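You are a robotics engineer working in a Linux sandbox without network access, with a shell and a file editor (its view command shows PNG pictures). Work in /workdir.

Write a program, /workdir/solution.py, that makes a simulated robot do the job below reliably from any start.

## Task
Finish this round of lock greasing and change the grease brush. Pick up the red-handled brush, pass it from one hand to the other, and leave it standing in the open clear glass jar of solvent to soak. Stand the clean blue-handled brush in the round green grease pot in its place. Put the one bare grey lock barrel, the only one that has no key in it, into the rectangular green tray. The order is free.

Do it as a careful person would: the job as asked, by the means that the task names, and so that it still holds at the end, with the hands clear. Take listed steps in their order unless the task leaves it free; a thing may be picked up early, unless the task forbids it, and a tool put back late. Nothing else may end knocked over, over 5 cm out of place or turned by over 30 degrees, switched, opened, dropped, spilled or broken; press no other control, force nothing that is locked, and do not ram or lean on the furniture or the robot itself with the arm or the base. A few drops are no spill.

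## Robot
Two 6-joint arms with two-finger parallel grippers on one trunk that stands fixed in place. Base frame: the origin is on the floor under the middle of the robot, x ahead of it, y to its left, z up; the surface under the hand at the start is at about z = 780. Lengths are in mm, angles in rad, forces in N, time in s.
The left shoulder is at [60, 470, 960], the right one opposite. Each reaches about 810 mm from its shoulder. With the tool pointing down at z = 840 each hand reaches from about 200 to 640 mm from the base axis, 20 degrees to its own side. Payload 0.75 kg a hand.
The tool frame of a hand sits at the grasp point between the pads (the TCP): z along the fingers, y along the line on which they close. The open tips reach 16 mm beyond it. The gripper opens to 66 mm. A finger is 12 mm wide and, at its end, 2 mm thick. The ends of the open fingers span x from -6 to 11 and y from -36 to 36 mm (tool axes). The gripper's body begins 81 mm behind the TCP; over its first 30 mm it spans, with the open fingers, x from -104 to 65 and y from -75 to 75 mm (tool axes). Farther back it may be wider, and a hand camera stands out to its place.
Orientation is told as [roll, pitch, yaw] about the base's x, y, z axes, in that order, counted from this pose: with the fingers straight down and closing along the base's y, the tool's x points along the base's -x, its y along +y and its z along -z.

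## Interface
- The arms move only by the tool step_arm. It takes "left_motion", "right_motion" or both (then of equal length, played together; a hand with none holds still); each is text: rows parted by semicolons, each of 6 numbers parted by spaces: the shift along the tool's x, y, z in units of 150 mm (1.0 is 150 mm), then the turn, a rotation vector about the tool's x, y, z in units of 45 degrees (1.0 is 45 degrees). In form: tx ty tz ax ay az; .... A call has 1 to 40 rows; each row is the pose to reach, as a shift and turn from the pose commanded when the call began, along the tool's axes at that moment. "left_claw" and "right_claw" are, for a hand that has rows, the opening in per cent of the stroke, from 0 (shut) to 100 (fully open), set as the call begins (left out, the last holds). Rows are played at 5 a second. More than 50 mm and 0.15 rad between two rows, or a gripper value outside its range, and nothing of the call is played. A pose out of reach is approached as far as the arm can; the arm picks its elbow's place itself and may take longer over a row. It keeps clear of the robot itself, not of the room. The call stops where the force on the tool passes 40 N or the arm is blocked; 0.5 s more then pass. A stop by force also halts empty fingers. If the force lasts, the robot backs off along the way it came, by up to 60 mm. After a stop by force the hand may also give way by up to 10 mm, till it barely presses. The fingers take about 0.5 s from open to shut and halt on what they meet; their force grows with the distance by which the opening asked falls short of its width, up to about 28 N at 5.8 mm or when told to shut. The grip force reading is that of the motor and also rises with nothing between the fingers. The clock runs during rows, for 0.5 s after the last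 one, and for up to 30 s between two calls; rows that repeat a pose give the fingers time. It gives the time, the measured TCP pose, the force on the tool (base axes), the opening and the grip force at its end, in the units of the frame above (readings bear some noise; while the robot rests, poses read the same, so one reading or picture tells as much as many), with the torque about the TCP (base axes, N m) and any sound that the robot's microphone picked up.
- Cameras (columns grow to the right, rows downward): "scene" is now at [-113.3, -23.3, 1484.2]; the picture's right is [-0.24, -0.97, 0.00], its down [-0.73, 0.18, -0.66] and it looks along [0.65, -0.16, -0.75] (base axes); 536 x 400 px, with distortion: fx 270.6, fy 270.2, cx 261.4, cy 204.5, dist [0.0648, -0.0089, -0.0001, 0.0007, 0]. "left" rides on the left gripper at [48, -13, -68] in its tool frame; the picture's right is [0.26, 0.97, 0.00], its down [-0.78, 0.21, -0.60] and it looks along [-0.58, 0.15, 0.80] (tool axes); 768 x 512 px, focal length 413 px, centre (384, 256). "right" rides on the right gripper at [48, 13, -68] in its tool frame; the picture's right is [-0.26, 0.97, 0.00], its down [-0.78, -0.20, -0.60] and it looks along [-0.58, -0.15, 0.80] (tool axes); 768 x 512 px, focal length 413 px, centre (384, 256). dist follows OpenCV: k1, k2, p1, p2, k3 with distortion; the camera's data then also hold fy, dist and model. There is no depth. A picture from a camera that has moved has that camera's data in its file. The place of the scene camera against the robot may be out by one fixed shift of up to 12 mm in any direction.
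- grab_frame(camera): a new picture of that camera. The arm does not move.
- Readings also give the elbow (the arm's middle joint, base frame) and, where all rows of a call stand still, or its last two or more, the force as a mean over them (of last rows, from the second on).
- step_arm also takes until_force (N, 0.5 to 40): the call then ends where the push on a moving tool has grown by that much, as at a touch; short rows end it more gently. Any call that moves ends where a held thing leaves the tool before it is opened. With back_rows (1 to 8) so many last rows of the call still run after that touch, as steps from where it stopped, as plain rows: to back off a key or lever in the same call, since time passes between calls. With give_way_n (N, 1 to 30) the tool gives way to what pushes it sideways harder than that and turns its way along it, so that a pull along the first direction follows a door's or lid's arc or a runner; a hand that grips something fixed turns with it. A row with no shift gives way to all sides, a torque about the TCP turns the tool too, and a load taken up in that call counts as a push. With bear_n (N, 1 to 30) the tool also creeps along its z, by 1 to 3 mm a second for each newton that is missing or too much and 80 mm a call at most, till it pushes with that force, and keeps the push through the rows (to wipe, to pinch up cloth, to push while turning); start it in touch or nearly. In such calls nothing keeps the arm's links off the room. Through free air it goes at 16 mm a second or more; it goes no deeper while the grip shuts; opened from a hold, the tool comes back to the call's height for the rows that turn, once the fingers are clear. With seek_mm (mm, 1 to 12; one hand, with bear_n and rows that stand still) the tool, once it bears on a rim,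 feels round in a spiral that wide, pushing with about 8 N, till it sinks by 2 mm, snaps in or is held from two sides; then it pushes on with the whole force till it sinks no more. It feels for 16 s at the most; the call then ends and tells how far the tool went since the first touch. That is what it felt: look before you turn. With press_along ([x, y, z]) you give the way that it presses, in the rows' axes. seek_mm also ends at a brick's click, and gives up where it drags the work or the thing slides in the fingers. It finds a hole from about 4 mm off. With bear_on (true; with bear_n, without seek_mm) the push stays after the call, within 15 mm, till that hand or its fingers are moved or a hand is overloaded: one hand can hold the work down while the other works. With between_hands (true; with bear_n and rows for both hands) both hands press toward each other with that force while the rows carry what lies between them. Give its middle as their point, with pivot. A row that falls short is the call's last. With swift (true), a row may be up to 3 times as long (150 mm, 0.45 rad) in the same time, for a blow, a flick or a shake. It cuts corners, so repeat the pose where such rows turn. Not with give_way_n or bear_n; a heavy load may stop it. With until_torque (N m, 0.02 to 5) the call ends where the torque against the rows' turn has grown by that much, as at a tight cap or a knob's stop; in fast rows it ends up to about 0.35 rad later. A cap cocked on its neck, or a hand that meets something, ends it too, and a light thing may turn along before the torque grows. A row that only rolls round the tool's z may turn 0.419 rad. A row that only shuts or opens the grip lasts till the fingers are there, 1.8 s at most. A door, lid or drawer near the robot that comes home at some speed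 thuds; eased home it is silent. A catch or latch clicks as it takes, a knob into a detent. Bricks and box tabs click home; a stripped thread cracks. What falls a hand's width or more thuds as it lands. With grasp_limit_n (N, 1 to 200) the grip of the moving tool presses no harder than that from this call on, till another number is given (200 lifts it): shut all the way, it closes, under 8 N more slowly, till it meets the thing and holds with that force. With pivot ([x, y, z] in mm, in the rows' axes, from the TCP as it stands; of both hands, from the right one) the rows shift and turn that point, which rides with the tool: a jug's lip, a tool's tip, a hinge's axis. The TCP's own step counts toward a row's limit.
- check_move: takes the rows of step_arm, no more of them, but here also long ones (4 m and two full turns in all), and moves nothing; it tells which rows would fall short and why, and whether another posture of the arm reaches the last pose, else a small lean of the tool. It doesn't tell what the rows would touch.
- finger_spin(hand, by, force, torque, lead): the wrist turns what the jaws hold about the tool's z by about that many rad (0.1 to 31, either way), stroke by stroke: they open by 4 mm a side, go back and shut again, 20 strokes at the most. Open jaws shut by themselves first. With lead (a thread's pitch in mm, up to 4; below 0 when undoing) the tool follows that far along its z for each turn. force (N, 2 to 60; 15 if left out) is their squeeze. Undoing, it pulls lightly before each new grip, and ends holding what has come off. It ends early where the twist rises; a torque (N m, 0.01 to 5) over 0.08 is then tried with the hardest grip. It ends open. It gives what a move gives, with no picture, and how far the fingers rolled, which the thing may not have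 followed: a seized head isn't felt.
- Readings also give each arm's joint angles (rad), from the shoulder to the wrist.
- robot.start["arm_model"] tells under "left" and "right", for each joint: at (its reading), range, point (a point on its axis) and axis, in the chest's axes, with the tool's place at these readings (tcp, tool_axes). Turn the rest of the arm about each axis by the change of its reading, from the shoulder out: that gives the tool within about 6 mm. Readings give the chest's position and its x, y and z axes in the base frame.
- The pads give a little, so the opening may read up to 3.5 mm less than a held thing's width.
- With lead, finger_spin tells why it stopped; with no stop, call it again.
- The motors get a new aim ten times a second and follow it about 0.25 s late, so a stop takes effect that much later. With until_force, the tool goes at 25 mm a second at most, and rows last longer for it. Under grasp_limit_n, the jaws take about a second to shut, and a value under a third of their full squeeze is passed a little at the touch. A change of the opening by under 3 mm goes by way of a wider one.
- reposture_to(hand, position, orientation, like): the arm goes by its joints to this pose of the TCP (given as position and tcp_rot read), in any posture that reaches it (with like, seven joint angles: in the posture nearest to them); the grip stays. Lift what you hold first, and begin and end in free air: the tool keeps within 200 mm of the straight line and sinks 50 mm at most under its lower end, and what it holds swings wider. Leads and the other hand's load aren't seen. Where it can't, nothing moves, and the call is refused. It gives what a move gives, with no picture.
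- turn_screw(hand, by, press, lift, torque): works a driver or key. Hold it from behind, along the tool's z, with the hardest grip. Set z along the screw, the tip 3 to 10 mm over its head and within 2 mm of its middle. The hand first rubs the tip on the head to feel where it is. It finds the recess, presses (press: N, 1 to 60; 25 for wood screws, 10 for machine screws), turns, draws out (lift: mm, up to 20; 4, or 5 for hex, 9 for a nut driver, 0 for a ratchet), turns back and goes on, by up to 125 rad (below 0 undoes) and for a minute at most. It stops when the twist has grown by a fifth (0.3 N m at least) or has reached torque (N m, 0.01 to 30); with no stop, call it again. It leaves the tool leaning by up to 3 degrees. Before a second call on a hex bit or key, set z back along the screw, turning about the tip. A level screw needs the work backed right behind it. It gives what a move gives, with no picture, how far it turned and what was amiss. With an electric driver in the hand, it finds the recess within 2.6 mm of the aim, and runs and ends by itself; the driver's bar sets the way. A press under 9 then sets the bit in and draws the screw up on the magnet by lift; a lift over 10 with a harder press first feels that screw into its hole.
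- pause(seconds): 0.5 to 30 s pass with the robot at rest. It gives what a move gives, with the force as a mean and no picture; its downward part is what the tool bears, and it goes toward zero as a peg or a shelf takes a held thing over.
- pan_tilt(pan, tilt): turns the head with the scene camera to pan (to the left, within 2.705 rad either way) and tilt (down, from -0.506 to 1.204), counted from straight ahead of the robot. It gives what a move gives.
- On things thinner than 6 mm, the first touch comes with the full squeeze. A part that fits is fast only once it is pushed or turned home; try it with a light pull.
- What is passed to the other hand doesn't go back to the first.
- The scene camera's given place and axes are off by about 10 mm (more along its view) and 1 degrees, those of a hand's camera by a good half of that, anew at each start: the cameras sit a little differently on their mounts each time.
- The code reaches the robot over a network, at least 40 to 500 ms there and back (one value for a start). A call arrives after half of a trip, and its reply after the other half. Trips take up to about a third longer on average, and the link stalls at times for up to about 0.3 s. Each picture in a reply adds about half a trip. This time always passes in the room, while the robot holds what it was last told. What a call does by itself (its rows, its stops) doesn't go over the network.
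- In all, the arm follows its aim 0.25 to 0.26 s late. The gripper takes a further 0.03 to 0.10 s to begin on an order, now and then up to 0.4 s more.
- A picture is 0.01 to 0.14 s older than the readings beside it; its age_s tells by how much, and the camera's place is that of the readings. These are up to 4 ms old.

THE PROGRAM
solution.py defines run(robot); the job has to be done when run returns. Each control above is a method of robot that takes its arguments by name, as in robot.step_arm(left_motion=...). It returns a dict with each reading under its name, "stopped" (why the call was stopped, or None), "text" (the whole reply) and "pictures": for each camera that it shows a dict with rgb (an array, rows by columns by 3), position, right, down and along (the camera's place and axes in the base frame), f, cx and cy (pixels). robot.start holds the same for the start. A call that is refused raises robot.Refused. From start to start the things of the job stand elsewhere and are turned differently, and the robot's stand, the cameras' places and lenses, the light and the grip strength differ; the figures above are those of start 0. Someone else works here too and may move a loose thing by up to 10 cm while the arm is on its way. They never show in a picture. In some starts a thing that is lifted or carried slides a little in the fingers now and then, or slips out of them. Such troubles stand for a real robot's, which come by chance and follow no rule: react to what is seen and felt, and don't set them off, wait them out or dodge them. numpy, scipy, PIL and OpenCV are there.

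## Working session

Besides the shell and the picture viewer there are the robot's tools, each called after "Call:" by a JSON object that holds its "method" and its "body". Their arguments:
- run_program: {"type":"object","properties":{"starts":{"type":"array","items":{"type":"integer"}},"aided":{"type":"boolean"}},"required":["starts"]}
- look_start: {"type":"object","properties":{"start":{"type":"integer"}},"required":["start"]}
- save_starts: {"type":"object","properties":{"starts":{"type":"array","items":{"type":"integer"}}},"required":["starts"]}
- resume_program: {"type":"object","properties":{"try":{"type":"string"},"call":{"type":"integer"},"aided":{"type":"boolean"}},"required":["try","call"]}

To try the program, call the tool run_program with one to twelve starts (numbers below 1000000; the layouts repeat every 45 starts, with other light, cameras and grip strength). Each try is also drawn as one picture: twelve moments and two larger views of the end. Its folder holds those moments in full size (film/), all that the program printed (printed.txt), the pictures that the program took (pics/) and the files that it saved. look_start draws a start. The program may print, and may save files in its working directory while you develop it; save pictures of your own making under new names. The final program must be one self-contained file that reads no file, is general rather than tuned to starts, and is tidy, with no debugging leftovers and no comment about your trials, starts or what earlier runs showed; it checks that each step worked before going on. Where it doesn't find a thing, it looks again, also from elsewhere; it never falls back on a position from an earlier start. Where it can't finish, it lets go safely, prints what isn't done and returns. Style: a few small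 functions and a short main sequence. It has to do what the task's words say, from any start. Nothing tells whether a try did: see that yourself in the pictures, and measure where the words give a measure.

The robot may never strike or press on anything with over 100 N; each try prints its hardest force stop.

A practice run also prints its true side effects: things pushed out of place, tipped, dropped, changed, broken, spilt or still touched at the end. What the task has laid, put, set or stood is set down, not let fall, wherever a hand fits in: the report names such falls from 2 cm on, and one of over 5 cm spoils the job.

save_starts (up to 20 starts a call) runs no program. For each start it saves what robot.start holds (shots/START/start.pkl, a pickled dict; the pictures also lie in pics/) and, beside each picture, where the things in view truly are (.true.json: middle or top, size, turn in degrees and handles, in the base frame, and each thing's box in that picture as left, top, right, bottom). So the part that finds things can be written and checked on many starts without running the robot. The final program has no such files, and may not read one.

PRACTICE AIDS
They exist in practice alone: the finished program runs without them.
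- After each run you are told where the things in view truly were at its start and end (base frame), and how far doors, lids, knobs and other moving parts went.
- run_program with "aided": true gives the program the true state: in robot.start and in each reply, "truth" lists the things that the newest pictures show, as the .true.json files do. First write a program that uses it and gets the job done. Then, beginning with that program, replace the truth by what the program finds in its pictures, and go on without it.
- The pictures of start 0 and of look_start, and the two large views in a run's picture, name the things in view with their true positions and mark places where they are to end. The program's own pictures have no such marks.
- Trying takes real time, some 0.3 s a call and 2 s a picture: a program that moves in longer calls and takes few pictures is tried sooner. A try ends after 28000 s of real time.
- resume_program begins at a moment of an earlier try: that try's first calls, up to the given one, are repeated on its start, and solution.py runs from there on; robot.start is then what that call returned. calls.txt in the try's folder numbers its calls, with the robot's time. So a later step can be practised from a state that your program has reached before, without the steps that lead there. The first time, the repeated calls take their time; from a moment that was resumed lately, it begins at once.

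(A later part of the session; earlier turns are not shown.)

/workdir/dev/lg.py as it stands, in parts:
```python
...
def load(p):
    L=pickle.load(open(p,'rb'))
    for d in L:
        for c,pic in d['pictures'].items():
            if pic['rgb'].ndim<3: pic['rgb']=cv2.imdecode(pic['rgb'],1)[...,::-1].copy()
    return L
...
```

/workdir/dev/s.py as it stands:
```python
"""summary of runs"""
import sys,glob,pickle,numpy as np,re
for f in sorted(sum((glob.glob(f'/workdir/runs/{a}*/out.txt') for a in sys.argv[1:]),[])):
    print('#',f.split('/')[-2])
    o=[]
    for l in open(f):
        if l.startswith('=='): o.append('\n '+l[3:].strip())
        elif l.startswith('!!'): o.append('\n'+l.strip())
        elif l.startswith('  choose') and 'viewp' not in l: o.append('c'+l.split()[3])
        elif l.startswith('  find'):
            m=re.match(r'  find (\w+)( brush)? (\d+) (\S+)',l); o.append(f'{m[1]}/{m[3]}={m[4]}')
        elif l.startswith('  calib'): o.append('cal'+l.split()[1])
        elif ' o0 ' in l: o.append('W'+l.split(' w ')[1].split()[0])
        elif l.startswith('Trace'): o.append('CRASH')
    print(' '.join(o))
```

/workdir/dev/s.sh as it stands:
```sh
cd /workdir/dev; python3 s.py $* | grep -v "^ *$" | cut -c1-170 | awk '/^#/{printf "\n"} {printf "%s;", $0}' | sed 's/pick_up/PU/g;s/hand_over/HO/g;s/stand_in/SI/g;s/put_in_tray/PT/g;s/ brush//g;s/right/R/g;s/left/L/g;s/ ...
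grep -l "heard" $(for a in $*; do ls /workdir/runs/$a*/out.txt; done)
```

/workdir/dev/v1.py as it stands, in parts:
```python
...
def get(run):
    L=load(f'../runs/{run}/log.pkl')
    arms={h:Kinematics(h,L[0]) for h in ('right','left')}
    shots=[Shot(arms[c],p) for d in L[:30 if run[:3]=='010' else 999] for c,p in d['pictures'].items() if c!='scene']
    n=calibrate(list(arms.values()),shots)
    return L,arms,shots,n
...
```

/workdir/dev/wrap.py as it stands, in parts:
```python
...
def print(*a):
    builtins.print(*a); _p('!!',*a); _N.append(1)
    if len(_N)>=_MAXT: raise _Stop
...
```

Call:
{"method": "run_program", "body": {"starts": [185,1002,1011,135,1016,1019,1000,1013]}}

```text
start 185: the program ran to its end; ended at 371 s after 179 calls; force stops 0; side effects: none; picture: runs/026_start185/film.png
truly, at the start (base frame, mm): grease brush middle [371.0, -48.0, 784.0], turned 108.0 degrees; wash jar middle [488.0, 270.0, 821.0], turned -111.0 degrees; clean brush middle [418.0, 131.0, 784.0], turned -2.0 degrees; grease pot middle [512.0, 20.0, 814.0], turned 93.0 degrees; lock barrel middle [616.0, 114.0, 786.0], turned 112.0 degrees; parts tray middle [673.0, 285.0, 797.0], turned 140.0 degrees; zero key middle [604.0, -264.0, 830.0], slid to -0.0 (shut 0.0, open 6.0)
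truly, at the end (base frame, mm): grease brush middle [531.0, 264.0, 892.0], turned 175.0 degrees; wash jar middle [488.0, 270.0, 821.0], turned -111.0 degrees; clean brush middle [573.0, 19.0, 870.0], turned 176.0 degrees; grease pot middle [512.0, 20.0, 814.0], turned 93.0 degrees; lock barrel middle [675.0, 293.0, 790.0], turned 27.0 degrees; parts tray middle [674.0, 284.0, 797.0], turned 140.0 degrees; desk lamp middle [465.0, -551.0, 1008.0], turned 145.0 degrees; desk lamp switch middle [385.0, -583.0, 802.0], slid to -0.0 (shut 0.0, open 2.0)
truly, parts that move: zero key slides from 0 (shut) to 6 (open) mm: -0 at the start, -0 to -0 on the way, -0 at the end; count key slides from 0 (shut) to 6 (open) mm: -0 at the start, -0 to -0 on the way, -0 at the end; test lock turns from 0 (shut) to 90 (open) degrees: 0 at the start, 0 to 0 on the way, 0 at the end; spare key turns from -30 (shut) to 150 (open) degrees: -0 at the start, -0 to -0 on the way, -0 at the end; desk lamp switch slides from 0 (shut) to 2 (open) mm: -0 at the start, -0 to -0 on the way, -0 at the end

start 1002: the program ran to its end; ended at 358 s after 180 calls; force stops 0; side effects: none; picture: runs/026_start1002/film.png
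truly, at the start (base frame, mm): grease brush middle [331.0, -92.0, 784.0], turned 92.0 degrees; wash jar middle [419.0, 229.0, 821.0], turned 94.0 degrees; clean brush middle [456.0, -98.0, 784.0], turned -95.0 degrees; grease pot middle [556.0, -150.0, 814.0], turned -80.0 degrees; lock barrel middle [566.0, -36.0, 786.0], turned 112.0 degrees; parts tray middle [652.0, 140.0, 797.0], turned -77.0 degrees
truly, at the end (base frame, mm): grease brush middle [463.0, 232.0, 891.0], turned 180.0 degrees; wash jar middle [419.0, 229.0, 821.0], turned 94.0 degrees; clean brush middle [618.0, -146.0, 871.0], turned -169.0 degrees; grease pot middle [556.0, -150.0, 814.0], turned -80.0 degrees; lock barrel middle [652.0, 145.0, 790.0], turned -174.0 degrees; parts tray middle [650.0, 144.0, 797.0], turned -77.0 degrees; zero key middle [554.0, -414.0, 830.0], slid to -0.0 (shut 0.0, open 6.0); count key middle [554.0, -443.0, 830.0], slid to -0.0 (shut 0.0, open 6.0); desk lamp middle [415.0, -701.0, 1008.0], turned 145.0 degrees; sample key middle [610.0, 340.0, 855.0], turned 90.0 degrees
truly, parts that move: test lock turns from 0 (shut) to 90 (open) degrees: 0 at the start, 0 to 0 on the way, 0 at the end; spare key turns from -30 (shut) to 150 (open) degrees: -0 at the start, -0 to -0 on the way, -0 at the end; zero key slides from 0 (shut) to 6 (open) mm: -0 at the start, -0 to -0 on the way, -0 at the end; count key slides from 0 (shut) to 6 (open) mm: -0 at the start, -0 to -0 on the way, -0 at the end

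start 1011: the program ran to its end; ended at 427 s after 211 calls; force stops 0; side effects: none; picture: runs/026_start1011/film.png
truly, at the start (base frame, mm): grease brush middle [381.0, -77.0, 784.0], turned 100.0 degrees; wash jar middle [440.0, 316.0, 821.0], turned -71.0 degrees; clean brush middle [440.0, -109.0, 784.0], turned 90.0 degrees; grease pot middle [538.0, -251.0, 814.0], turned -49.0 degrees; lock barrel middle [566.0, -36.0, 786.0], turned 112.0 degrees; parts tray middle [625.0, 59.0, 797.0], turned 174.0 degrees; sample key middle [610.0, 340.0, 855.0], turned 90.0 degrees; test lock middle [610.0, 346.0, 832.0], turned to 0.0 degrees (shut 0.0, open 90.0); count key middle [554.0, -443.0, 830.0], slid to -0.0 (shut 0.0, open 6.0); lock set middle [695.0, -186.0, 789.0], turned 150.0 degrees
truly, at the end (base frame, mm): grease brush middle [483.0, 310.0, 891.0], turned 176.0 degrees; wash jar middle [440.0, 316.0, 821.0], turned -71.0 degrees; clean brush middle [600.0, -252.0, 871.0], turned -174.0 degrees; grease pot middle [538.0, -251.0, 814.0], turned -50.0 degrees; lock barrel middle [630.0, 49.0, 790.0], turned -32.0 degrees; parts tray middle [621.0, 61.0, 797.0], turned 174.0 degrees; zero key middle [554.0, -414.0, 830.0], slid to -0.0 (shut 0.0, open 6.0); count key middle [554.0, -443.0, 830.0], slid to -0.0 (shut 0.0, open 6.0); desk lamp middle [415.0, -701.0, 1008.0], turned 145.0 degrees
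truly, parts that move: test lock turns from 0 (shut) to 90 (open) degrees: 0 at the start, 0 to 0 on the way, 0 at the end; count key slides from 0 (shut) to 6 (open) mm: -0 at the start, -0 to -0 on the way, -0 at the end; spare key turns from -30 (shut) to 150 (open) degrees: -0 at the start, -0 to -0 on the way, -0 at the end; zero key slides from 0 (shut) to 6 (open) mm: -0 at the start, -0 to -0 on the way, -0 at the end; grease pump slides from 0 (shut) to 22 (open) mm: -0 at the start, -0 to -0 on the way, -0 at the end

start 135: the program ran to its end; ended at 369 s after 186 calls; force stops 0; side effects: none; picture: runs/026_start135/film.png
truly, at the start (base frame, mm): grease brush middle [341.0, -83.0, 784.0], turned 117.0 degrees; wash jar middle [495.0, 148.0, 821.0], turned 1.0 degrees; clean brush middle [432.0, -348.0, 784.0], turned 88.0 degrees; grease pot middle [550.0, -228.0, 814.0], turned 119.0 degrees; lock barrel middle [566.0, -136.0, 786.0], turned 112.0 degrees; parts tray middle [579.0, -3.0, 797.0], turned 161.0 degrees; sample key middle [610.0, 240.0, 855.0], turned 90.0 degrees; test lock middle [610.0, 246.0, 832.0], turned to 0.0 degrees (shut 0.0, open 90.0); zero key middle [554.0, -514.0, 830.0], slid to -0.0 (shut 0.0, open 6.0)
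truly, at the end (base frame, mm): grease brush middle [539.0, 148.0, 890.0], turned 179.0 degrees; wash jar middle [495.0, 148.0, 821.0], turned 1.0 degrees; clean brush middle [610.0, -235.0, 871.0], turned -178.0 degrees; grease pot middle [548.0, -228.0, 814.0], turned 119.0 degrees; lock barrel middle [554.0, 18.0, 790.0], turned -175.0 degrees; parts tray middle [576.0, -6.0, 797.0], turned 162.0 degrees; zero key middle [554.0, -514.0, 830.0], slid to -0.0 (shut 0.0, open 6.0); count key middle [554.0, -543.0, 830.0], slid to -0.0 (shut 0.0, open 6.0); grease pump middle [657.0, 550.0, 976.0], slid to -0.0 (shut 0.0, open 22.0)
truly, parts that move: test lock turns from 0 (shut) to 90 (open) degrees: 0 at the start, 0 to 0 on the way, 0 at the end; zero key slides from 0 (shut) to 6 (open) mm: -0 at the start, -0 to -0 on the way, -0 at the end; grease pump slides from 0 (shut) to 22 (open) mm: -0 at the start, -0 to -0 on the way, -0 at the end; count key slides from 0 (shut) to 6 (open) mm: -0 at the start, -0 to -0 on the way, -0 at the end; spare key turns from -30 (shut) to 150 (open) degrees: -0 at the start, -0 to -0 on the way, -0 at the end

start 1016: the program ran to its end; ended at 414 s after 209 calls; force stops 0; side effects: none; picture: runs/026_start1016/film.png
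truly, at the start (base frame, mm): grease brush middle [312.0, -60.0, 784.0], turned -96.0 degrees; wash jar middle [441.0, 166.0, 821.0], turned -19.0 degrees; clean brush middle [428.0, -162.0, 784.0], turned -84.0 degrees; grease pot middle [520.0, -209.0, 814.0], turned 102.0 degrees; lock barrel middle [566.0, -36.0, 786.0], turned 112.0 degrees; parts tray middle [642.0, 116.0, 797.0], turned 99.0 degrees; zero key middle [554.0, -414.0, 830.0], slid to -0.0 (shut 0.0, open 6.0); count key middle [554.0, -443.0, 830.0], slid to -0.0 (shut 0.0, open 6.0)
truly, at the end (base frame, mm): grease brush middle [484.0, 166.0, 891.0], turned 180.0 degrees; wash jar middle [441.0, 166.0, 821.0], turned -19.0 degrees; clean brush middle [585.0, -203.0, 871.0], turned -168.0 degrees; grease pot middle [522.0, -208.0, 814.0], turned 98.0 degrees; parts tray middle [575.0, 184.0, 797.0], turned 99.0 degrees; zero key middle [554.0, -414.0, 830.0], slid to -0.0 (shut 0.0, open 6.0); count key middle [554.0, -443.0, 830.0], slid to -0.0 (shut 0.0, open 6.0); desk lamp middle [415.0, -701.0, 1008.0], turned 145.0 degrees; sample key middle [610.0, 340.0, 855.0], turned 90.0 degrees
truly, parts that move: zero key slides from 0 (shut) to 6 (open) mm: -0 at the start, -0 to -0 on the way, -0 at the end; count key slides from 0 (shut) to 6 (open) mm: -0 at the start, -0 to -0 on the way, -0 at the end; test lock turns from 0 (shut) to 90 (open) degrees: 0 at the start, 0 to 0 on the way, 0 at the end; spare key turns from -30 (shut) to 150 (open) degrees: -0 at the start, -0 to -0 on the way, -0 at the end

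start 1019: the program ran to its end; ended at 353 s after 178 calls; force stops 4, the hardest at 40 N; side effects: none; picture: runs/026_start1019/film.png
truly, at the start (base frame, mm): grease brush middle [345.0, -203.0, 784.0], turned 122.0 degrees; wash jar middle [457.0, 104.0, 821.0], turned 99.0 degrees; clean brush middle [450.0, -139.0, 784.0], turned -84.0 degrees; grease pot middle [557.0, -326.0, 814.0], turned -95.0 degrees; lock barrel middle [566.0, -136.0, 786.0], turned 112.0 degrees; parts tray middle [616.0, -21.0, 797.0], turned 87.0 degrees; zero key middle [554.0, -514.0, 830.0], slid to -0.0 (shut 0.0, open 6.0); sample key middle [610.0, 240.0, 855.0], turned 90.0 degrees; lock set middle [695.0, -286.0, 789.0], turned 150.0 degrees; test lock middle [610.0, 246.0, 832.0], turned to 0.0 degrees (shut 0.0, open 90.0); lock set middle [647.0, -502.0, 786.0], turned -95.0 degrees; key pair middle [744.0, -348.0, 809.0], turned 79.0 degrees
truly, at the end (base frame, mm): grease brush middle [499.0, 92.0, 892.0], turned 171.0 degrees; wash jar middle [457.0, 104.0, 821.0], turned 99.0 degrees; clean brush middle [618.0, -329.0, 870.0], turned -180.0 degrees; grease pot middle [556.0, -326.0, 814.0], turned -95.0 degrees; lock barrel middle [634.0, -30.0, 790.0], turned 175.0 degrees; parts tray middle [615.0, -23.0, 797.0], turned 87.0 degrees; zero key middle [554.0, -514.0, 830.0], slid to -0.0 (shut 0.0, open 6.0); count key middle [554.0, -543.0, 830.0], slid to -0.0 (shut 0.0, open 6.0); grease pump middle [657.0, 550.0, 976.0], slid to -0.0 (shut 0.0, open 22.0)
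truly, parts that move: zero key slides from 0 (shut) to 6 (open) mm: -0 at the start, -0 to -0 on the way, -0 at the end; test lock turns from 0 (shut) to 90 (open) degrees: 0 at the start, 0 to 0 on the way, 0 at the end; grease pump slides from 0 (shut) to 22 (open) mm: -0 at the start, -0 to -0 on the way, -0 at the end; spare key turns from -30 (shut) to 150 (open) degrees: -0 at the start, -0 to -0 on the way, -0 at the end; count key slides from 0 (shut) to 6 (open) mm: -0 at the start, -0 to -0 on the way, -0 at the end

start 1000: the program ran to its end; ended at 360 s after 185 calls; force stops 1, the hardest at 40 N; side effects: none; picture: runs/026_start1000/film.png
truly, at the start (base frame, mm): grease brush middle [310.0, -213.0, 784.0], turned 88.0 degrees; wash jar middle [428.0, 89.0, 821.0], turned 38.0 degrees; clean brush middle [412.0, -237.0, 784.0], turned 91.0 degrees; grease pot middle [517.0, -339.0, 814.0], turned -88.0 degrees; lock barrel middle [566.0, -136.0, 786.0], turned 112.0 degrees; parts tray middle [602.0, -25.0, 797.0], turned 177.0 degrees; sample key middle [610.0, 240.0, 855.0], turned 90.0 degrees; test lock middle [610.0, 246.0, 832.0], turned to 0.0 degrees (shut 0.0, open 90.0)
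truly, at the end (base frame, mm): grease brush middle [471.0, 87.0, 891.0], turned 180.0 degrees; wash jar middle [428.0, 89.0, 821.0], turned 38.0 degrees; clean brush middle [581.0, -335.0, 873.0], turned -165.0 degrees; grease pot middle [518.0, -339.0, 814.0], turned -88.0 degrees; lock barrel middle [600.0, -27.0, 790.0], turned 176.0 degrees; parts tray middle [603.0, -28.0, 797.0], turned 177.0 degrees; zero key middle [554.0, -514.0, 830.0], slid to -0.0 (shut 0.0, open 6.0); count key middle [554.0, -543.0, 830.0], slid to -0.0 (shut 0.0, open 6.0)
truly, parts that move: test lock turns from 0 (shut) to 90 (open) degrees: 0 at the start, 0 to 0 on the way, 0 at the end; zero key slides from 0 (shut) to 6 (open) mm: -0 at the start, -0 to -0 on the way, -0 at the end; count key slides from 0 (shut) to 6 (open) mm: -0 at the start, -0 to -0 on the way, -0 at the end; spare key turns from -30 (shut) to 150 (open) degrees: -0 at the start, -0 to -0 on the way, -0 at the end; grease pump slides from 0 (shut) to 22 (open) mm: -0 at the start, -0 to -0 on the way, -0 at the end

start 1013: the program ran to its end; ended at 353 s after 185 calls; force stops 0; side effects: none; picture: runs/026_start1013/film.png
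truly, at the start (base frame, mm): grease brush middle [353.0, -134.0, 784.0], turned 118.0 degrees; wash jar middle [648.0, 92.0, 821.0], turned 89.0 degrees; clean brush middle [471.0, -162.0, 784.0], turned 97.0 degrees; grease pot middle [518.0, -362.0, 814.0], turned 94.0 degrees; lock barrel middle [566.0, -186.0, 786.0], turned 112.0 degrees; parts tray middle [639.0, -77.0, 797.0], turned 19.0 degrees; sample key middle [610.0, 190.0, 855.0], turned 90.0 degrees; test lock middle [610.0, 196.0, 832.0], turned to 0.0 degrees (shut 0.0, open 90.0)
truly, at the end (base frame, mm): grease brush middle [679.0, 122.0, 891.0], turned -134.0 degrees; wash jar middle [648.0, 92.0, 821.0], turned 89.0 degrees; clean brush middle [577.0, -351.0, 870.0], turned -167.0 degrees; grease pot middle [517.0, -362.0, 814.0], turned 94.0 degrees; lock barrel middle [640.0, -80.0, 790.0], turned 126.0 degrees; parts tray middle [638.0, -81.0, 797.0], turned 19.0 degrees; zero key middle [554.0, -564.0, 830.0], slid to -0.0 (shut 0.0, open 6.0); grease pump middle [657.0, 500.0, 976.0], slid to -0.0 (shut 0.0, open 22.0); count key middle [554.0, -593.0, 830.0], slid to -0.0 (shut 0.0, open 6.0)
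truly, parts that move: test lock turns from 0 (shut) to 90 (open) degrees: 0 at the start, 0 to 0 on the way, 0 at the end; grease pump slides from 0 (shut) to 22 (open) mm: -0 at the start, -0 to -0 on the way, -0 at the end; spare key turns from -30 (shut) to 150 (open) degrees: -0 at the start, -0 to -0 on the way, -0 at the end; zero key slides from 0 (shut) to 6 (open) mm: -0 at the start, -0 to -0 on the way, -0 at the end; count key slides from 0 (shut) to 6 (open) mm: -0 at the start, -0 to -0 on the way, -0 at the end
```

```bash
cd /workdir; ls runs | tail -24 | tr '\n' ' '; echo; for d in runs/026*; do echo $d; cat $d/printed.txt; done; sh dev/s.sh 026
```

```text
022_start9 023_start10 023_start6 023_start9 024_start185 024_start188 024_start189 024_start191 024_start196 024_start203 024_start207 024_start218 024_start219 024_start220 024_start222 024_start224 026_start1000 026_start1002 026_start1011 026_start1013 026_start1016 026_start1019 026_start135 026_start185 
runs/026_start1000
runs/026_start1002
runs/026_start1011
runs/026_start1013
runs/026_start1016
runs/026_start1019
runs/026_start135
runs/026_start185

# 026_start1000;cal1336 .92 .89 .89 .94 .95 .82 cinf c33 ; PU R barrel c33 .83 c30 W15.0 W12.3 ; PT R c96 .94 c95 .93 .92 ; differ False 9 c168 c10 ; PU R red 110 c10 .81 c4 W6.5 ; HO R c12 c1 c0 W5.1 ; SI L jar c-13 .68 c-19 .67 .71 ; differ False 9 cinf c9 ; PU R blue 155 c9 .69 c4 W5.8 ; SI R pot c-18 .94 c-27 .7 .76;
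# 026_start1002;cal954 .94 .94 .82 .91 .86 .73 c94 c113 ; PU L barrel c94 .58 c127 W13.1 ; PT L c75 .87 c71 .98 .9 ; differ False 7 c24 c11 ; PU R red 110 c11 .8 c5 W6.3 ; HO R c12 c1 c-3 W3.1 ; SI L jar c-19 .86 c-27 .76 .83 ; differ False 7 c153 c13 ; PU R blue 155 c13 .69 c9 W5.7 ; SI R pot c-23 .98 c-26 .78 .81;
# 026_start1011;cal1320 .97 .94 .84 .94 .96 .83 c155 c57 ; PU R barrel c57 .85 c54 W32.7 ; lay_on_bench R c161 .91 ; differ False 9 c9 c9 ; PU L barrel c9 .94 c6 W12.0 ; PT L c85 .92 c78 .94 .92 ; differ False 7 c26 c10 ; PU R red 110 c10 .82 c4 W6.2 ; HO R c11 c1 c-1 W2.8 ; SI L jar c-19 .6 c-23 .62 .67 ; differ False 7 c112 c10 ; PU R blue 155 c10 .7 c4 W5.5 ; SI R pot c-18 .96 c-27 .74 .77;
# 026_start1013;cal1428 .96 .91 .91 .91 .93 .77 cinf c21 ; PU R barrel c21 .84 c17 W12.5 ; PT R c68 .95 c68 .94 .95 ; differ False 7 c35 c8 ; PU R red 110 c8 .83 c3 W6.4 ; HO R c11 c2 c-2 W3.2 ; SI L jar c10 .84 c14 .8 .9 ; differ False 9 c343 c9 ; PU R blue 155 c9 .71 c3 W5.6 ; SI R pot c-18 .9 c-27 .88 .78;
# 026_start1016;cal1350 .95 .94 .93 .89 .93 .8 c89 c52 ; PU L barrel c89 .53 c125 W13.2 ; PT L c78 .9 c43 .87 c42 .96 .94 ; differ True 25 .96 .93 .89 .92 .95 .73 c28 c6 ; PU R red 110 c6 .84 c3 W6.3 ; HO R c8 c1 c-2 W5.1 ; SI L jar c-17 .79 c-24 .7 .7 ; differ False 7 cinf c9 ; PU R blue 155 c9 .73 c5 W5.6 ; SI R pot c-21 .95 c-25 .77 .8;
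# 026_start1019;cal1064 .95 .93 .87 .93 .95 .83 cinf c26 ; PU R barrel c26 .84 c19 W12.5 ; PT R c113 .95 c111 .94 .92 ; differ False 9 c143 c8 ; PU R red 110 c8 .82 c4 W6.0 ; HO R c10 c1 c-1 W3.4 ; SI L jar c-14 .79 c-17 .73 .84 ; differ False 9 c275 c8 ; PU R blue 155 c8 .71 c4 W5.5 ; SI R pot c-24 .97 c-27 .92 .8;
# 026_start135;cal1310 .96 .91 .85 .87 .94 .82 cinf c49 ; PU R barrel c49 .9 c44 W12.7 ; PT R c102 .96 c99 .94 .93 ; differ False 7 c19 c9 ; PU R red 110 c9 .84 c3 W6.7 ; HO R c11 c1 c-1 W2.4 ; SI L jar c-14 .84 c-20 .68 .74 ; differ False 7 cinf c9 ; PU R blue 155 c9 .72 c4 W5.4 ; SI R pot c-18 .94 c-26 .76 .81;
# 026_start185;cal1317 .97 .88 .9 .95 .85 .83 c46 cinf ; PU L barrel c46 .72 c41 W12.6 ; PT L c46 .94 c45 .95 .92 ; differ False 7 c15 c11 ; PU R red 110 c11 .84 c5 W6.6 ; HO R c11 c1 c-2 W5.0 ; SI L jar c-21 .88 c-24 .77 .74 ; differ False 7 c11 c257 ; PU L blue 155 c11 .66 c3 W5.9 ; SI L pot c-17 .98 c-22 .87 .75;
```

View /workdir/runs/026_start1016/film.png

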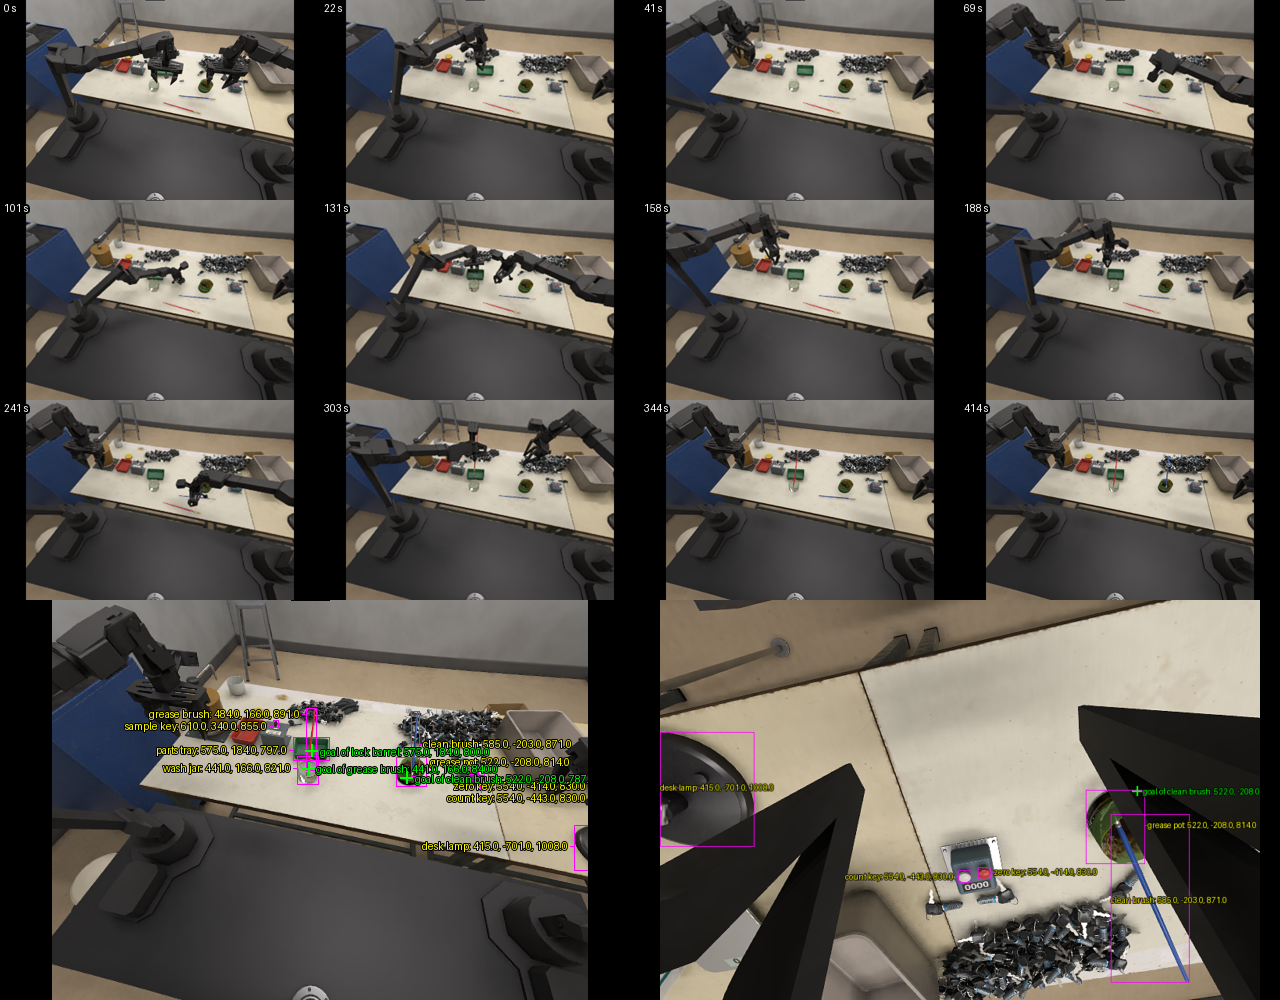

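```bash
cd /workdir; cat dev/g12.py; grep -n "find barrel\|find tray\|PIC" runs/026_start1016/out.txt | cut -c1-150 | sed -n 12,60p | tr '\n' ';'; echo; python3 - <<'E'
import pickle,numpy as np
for s in (1019,1000):
    L=pickle.load(open(f'/workdir/runs/026_start{s}/log.pkl','rb'))
    for i,d in enumerate(L):
        if d.get('stopped'): print(s,i,d['time_s'],str(d['stopped'])[:100])
E
```

```text
from g1 import *
R=Run(sys.argv[1]); c=np.array([float(sys.argv[2]),float(sys.argv[3]),786]); ims=[];lab=[]; k=int(sys.argv[4]) if len(sys.argv)>4 else 0
for i in R.pics[12*k:12*k+12]:
    sh=R.shot(i)
    if sh.sample('seen',c[None])[0]:
        p=apply(inv(sh.camera),c)@sh.lens.T; u,v=p[:2]/p[2]; s=int(413/p[2]*70)
        for im in (sh.rgb,paint(sh)): ims.append(cv2.resize(cv2.getRectSubPix(im[...,::-1].copy(),(2*s,2*s),(float(u),float(v))),(200,200))); lab.append(f'{i}{sh.arm.name[0]}')
mont(ims,'/workdir/pics/m1.png',6,1,lab)
29:29 PIC right;31:31 PIC right;39:  find tray 12 0.93 (array([642., 114., 780.]), 100, 0) true None 1.3s;40:  find barrel 12 0.8 (array([564., -38., 786.]), 110, 0) true None 2.8s;47:36 PIC left;48:  find barrel 1 0.53 (array([568., -48., 786.]), 95, 0) true None 1.0s;67:51 PIC right;68:  find tray 1 0.9 (array([576., 188., 780.]), 95, 0) true None 0.3s;73:54 PIC right;74:  find tray 1 0.87 (array([576., 188., 780.]), 90, 0) true None 0.4s;93:71 PIC left;94:  find tray 1 0.96 (array([576., 182., 780.]), 100, 0) true None 0.3s;95:  find barrel 1 0.94 (array([568., 182., 786.]), 20, 0) true None 0.7s;98:74 PIC scene;102:77 PIC scene;104:79 PIC left;106:81 PIC left;108:83 PIC left;110:85 PIC left;113:88 PIC left;115:90 PIC left;119:94 PIC right;121:96 PIC right;123:98 PIC right;125:100 PIC right;128:103 PIC right;130:105 PIC right;137:  find tray 12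 0.95 (array([574., 182., 780.]), 100, 0) true None 1.0s;138:  find barrel 12 0.73 (array([570., 186., 786.]), 25, 0) true None 1.1s;144:109 PIC right;165:125 PIC left;186:141 PIC right;199:151 PIC right;211:161 PIC right;212:162 PIC left;216:165 PIC left;220:168 PIC scene;227:170 PIC right;247:185 PIC left;258:193 PIC left;270:203 PIC left;271:204 PIC right;275:207 PIC right;
1019 49 116.0 stopped in row 5 (right hand): the force on the tool passed its limit at 40 N (the readings are from
1019 61 139.8 stopped in row 4 (right hand): the force on the tool passed its limit at 40 N (the readings are from
1019 65 145.0 stopped in row 2 (right hand): the force on the tool passed its limit at 40 N (the readings are from
1019 66 146.2 stopped in row 3 (right hand): the force on the tool passed its limit at 40 N (the readings are from
1000 48 106.2 stopped in row 1 (right hand): the force on the tool passed its limit at 40 N (the readings are from
```

```bash
cd /workdir; awk '$1>=44 && $1<=70' runs/026_start1019/out.txt | cut -c1-130; echo; awk '$1>=44 && $1<=50' runs/026_start1000/out.txt | cut -c1-130; python3 - <<'E'
import pickle,numpy as np,cv2
L=pickle.load(open('/workdir/runs/026_start1016/log.pkl','rb'))
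ims=[cv2.imdecode(L[i]['pictures']['left']['rgb'],1) for i in (71,165)]
cv2.imwrite('/workdir/pics/m2.png',cv2.resize(np.hstack(ims),None,fx=0.75,fy=0.75,interpolation=cv2.INTER_AREA))
L=pickle.load(open('/workdir/runs/026_start1019/log.pkl','rb'))
for i in (49,61,65,66): print(L[i]['stopped'], L[i]['right_joint angles'])
E
```

```text
44 r t104.0 n3 o0 [ 559.  -132.1  796.2] low-0.2 lag [ 4.   0.4 10.8] 0.7 F [13.  7. 12.] w 12.5    
45 r t105.5 n4  [ 555.5 -134.9  796.9] low0.5 lag [ -4.9  -5.8 -27.6] 2.9 F [ 2.  0. -8.] w 12.4    None
46 r t107.4 n6  [ 559.5 -131.6  824.1] low27.7 lag [ -3.4  -4.7 -27.2] 2.8 F [16. 10. -5.] w 12.4    None
47 r t108.9 n4  [ 558.9 -131.2  835. ] low38.5 lag [ -3.   -3.5 -29.4] 2.9 F [-1. -0. -8.] w 12.4    None
48 r t110.2 n3  [ 562.  -156.7  882.6] low86.3 lag [ -1.5   0.8 -23.3] 2.6 F [-2. -1. -7.] w 12.4    None
49 r t116.0 n13  [ 575.6 -138.2  876.8] low80.0 lag [0. 0. 0.] 0.0 F [-13.  -8.  -1.] w 12.4 stopped in row 5 (right hand): the fo
50 r t118.8 n11  [610.6 -69.  868.1] low71.2 lag [ -1.3  -6.  -23.6] 2.0 F [31. 21. -2.] w 12.4    None
51 l t123.6 n20 o66 [428.1 106.1 992.9] low195.4 lag [-0.7  2.6  2.1] 0.4 F [-13.  14.  -4.] w 66.1    
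52 PIC left
53 r t129.8 n2  [609.9 -68.5 870.8] low73.9 lag [ -3.9  -3.5 -20.9] 1.8 F [15. 10. -4.] w 12.4    None
54 r t131.3 n4  [622.1 -42.1 841.2] low44.4 lag [ 0.9 -5.4  3.1] 0.5 F [-27. -21.   1.] w 12.4    None
55 r t132.4 n2  [623.  -41.1 825.1] low28.3 lag [ 1.8 -4.5  9. ] 0.9 F [5. 4. 5.] w 12.4    None
56 r t133.7 n3  [621.7 -41.1 808.6] low11.8 lag [ 1.6 -6.2  3. ] 0.4 F [-29. -22.   3.] w 12.4    None
57 r t134.9 n3  [620.8 -36.  804.5] low7.7 lag [ 1.4 -5.   3.4] 0.5 F [-30. -23.   3.] w 12.4    None
58 r t136.2 n3  [623.  -34.1 803.9] low7.1 lag [ 3.1 -2.2 12.2] 1.3 F [9. 7. 6.] w 12.4    None
59 r t137.1 n1  [622.6 -34.5 803.5] low6.7 lag [ 2.7 -2.6  3. ] 1.1 F [-6. -4.  3.] w 12.4    None
60 r t138.5 n3 o18 [621.3 -35.6 804.8] low6.8 lag [ 1.3 -3.5  4.2] 0.6 F [-29. -22.   4.] w 18.2    None
61 r t139.8 n5  [622.  -34.9 810.4] low12.4 lag [0. 0. 0.] 0.0 F [-10.  -9.   3.] w 18.2 stopped in row 4 (right hand): the force 
62 r t141.1 n3  [620.8 -35.9 815.7] low17.7 lag [ -4.5  -3.4 -33.3] 2.5 F [-2. -1. -9.] w 18.2    
63 r t142.7 n5  [622.6 -35.1 837.7] low39.7 lag [ -2.8  -2.6 -29.6] 2.3 F [-4. -4. -8.] w 18.2    
64 r t144.0 n3  [622.8 -35.  848.2] low50.2 lag [ -1.1  -1.9 -27.1] 1.5 F [27. 20. -5.] w 18.2    
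65 r t145.0 n3  [622.2 -37.5 859.7] low61.8 lag [0. 0. 0.] 0.0 F [-23. -18.   1.] w 18.2 stopped in row 2 (right hand): the force 
66 r t146.2 n3  [615.  -47.2 852.1] low54.1 lag [0. 0. 0.] 0.0 F [-22. -16.   1.] w 18.2 stopped in row 3 (right hand): the force 
67 r t147.4 n3  [611.4 -61.5 879.2] low81.1 lag [ -2.3   3.4 -27.5] 1.6 F [27. 21. -4.] w 18.2    
68 l t152.2 n20 o66 [ 250.1  410.4 1101.5] low303.7 lag [1.7 0.8 1.4] 1.1 F [ 8. -5.  6.] w 66.1    
69 r t157.7 n24 o66 [ 417.9 -291.6 1076.1] low274.9 lag [ 0.9  5.3 -9.9] 0.7 F [15.  9.  6.] w 66.2    
70 r t161.1 n14 o66 [ 250.3 -403.5 1095.6] low298.0 lag [ 0.5  2.2 -5.1] 0.9 F [10.  6.  6.] w 66.2    

44 r t102.5 n3 o22 [ 564.5 -125.2  797.6] low-0.2 lag [3.5 0.4 9.5] 0.5 F [14.  9. 15.] w 23.6    
45 r t103.5 n2  [ 564.6 -125.1  797.7] low-0.1 lag [ 2.9 -0.1 11.9] 0.4 F [-10.  -9.  14.] w 23.6    
46 r t104.5 n2  [ 565.5 -124.9  797.6] low-0.3 lag [ 3.1 -0.4 17.6] 0.6 F [-13.  -9.  19.] w 24.9    
47 r t105.3 n1  [ 565.  -125.   797.7] low-0.2 lag [ 2.6 -0.5 12. ] 0.3 F [-28. -19.  13.] w 24.3    
48 r t106.2 n3 o0 [ 566.6 -123.5  797.2] low0.0 lag [0. 0. 0.] 0.0 F [12.  9. -1.] w 15.0 stopped in row 1 (right hand): the force
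49 r t107.6 n3 o0 [ 565.5 -124.4  796.8] low-0.0 lag [-1.1 -0.9 -0.3] 0.4 F [6. 4. 0.] w 12.3    
50 r t109.0 n4  [ 564.3 -125.5  811.4] low14.5 lag [ -6.4  -4.8 -21. ] 2.9 F [-4. -2. -9.] w 12.3    None
stopped in row 5 (right hand): the force on the tool passed its limit at 40 N (the readings are from after the stop); the commanded pose is now the measured one [0.555, 0.965, 0.0, 0.625, 0.035, 1.372, -1.571]
stopped in row 4 (right hand): the force on the tool passed its limit at 40 N (the readings are from after the stop); the commanded pose is now the measured one [0.639, 1.15, 0.0, 0.599, 0.044, 0.75, -2.327]
stopped in row 2 (right hand): the force on the tool passed its limit at 40 N (the readings are from after the stop); the commanded pose is now the measured one [0.635, 1.077, 0.0, 0.581, 0.049, 0.836, -2.33]
stopped in row 3 (right hand): the force on the tool passed its limit at 40 N (the readings are from after the stop); the commanded pose is now the measured one [0.63, 1.035, 0.0, 0.675, 0.056, 0.82, -2.342]
```

View /workdir/pics/m2.png

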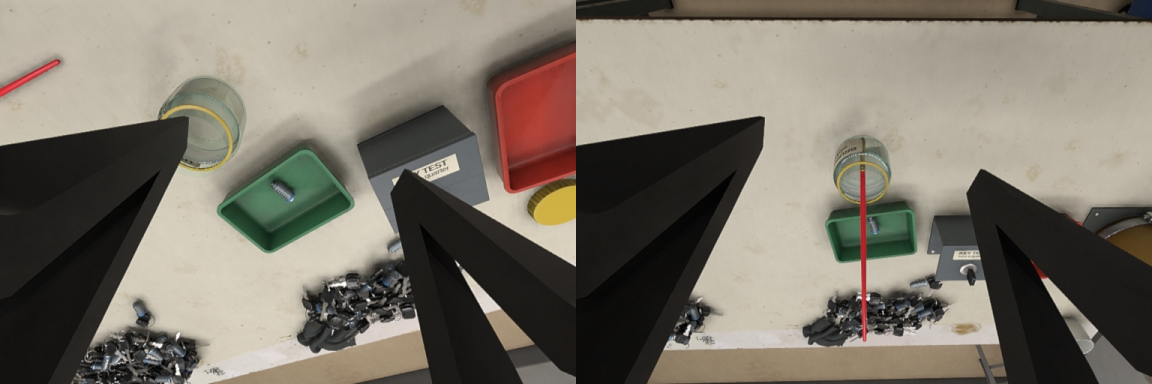

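```bash
cd /workdir/dev; cp -r src src_026_backup; cat > lint.py <<'E'
import ast,re,collections
s=open('/workdir/dev/sol.py').read(); t=ast.parse(s)
print('long',[i+1 for i,l in enumerate(s.split('\n')) if len(l)>120])
words=collections.Counter(re.findall(r'\w+',s))
names=set()
for n in ast.walk(t):
    if isinstance(n,(ast.FunctionDef,ast.ClassDef)): names.add(n.name)
    if isinstance(n,ast.Name) and isinstance(n.ctx,ast.Store): names.add(n.id)
    if isinstance(n,ast.Attribute) and isinstance(n.ctx,ast.Store): names.add(n.attr)
    if isinstance(n,ast.alias): names.add(n.asname or n.name)
print('once',[n for n in names if words[n]<2])
for f in ast.walk(t):
    if isinstance(f,ast.FunctionDef):
        st={n.id for n in ast.walk(f) if isinstance(n,ast.Name) and isinstance(n.ctx,ast.Store)}|{a.arg for a in f.args.args}
        ld={n.id for n in ast.walk(f) if isinstance(n,ast.Name) and isinstance(n.ctx,ast.Load)}
        if st-ld-{'_'}: print('unused',f.name,st-ld-{'_'})
print('longest',sorted([(f.end_lineno-f.lineno+1,f.name) for f in ast.walk(t) if isinstance(f,ast.FunctionDef)])[-6:])
print([l for l in s.split('\n') if re.search(r'open\(|truth|trial|start \d|earlier run|pickle|debug',l)])
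E
python3 lint.py
```

```text
long []
once ['run']
longest [(20, 'move_brush'), (22, 'brush_on_line'), (22, 'calibrate'), (22, 'specks'), (24, 'colour_masks'), (29, 'stand_in')]
[]
```

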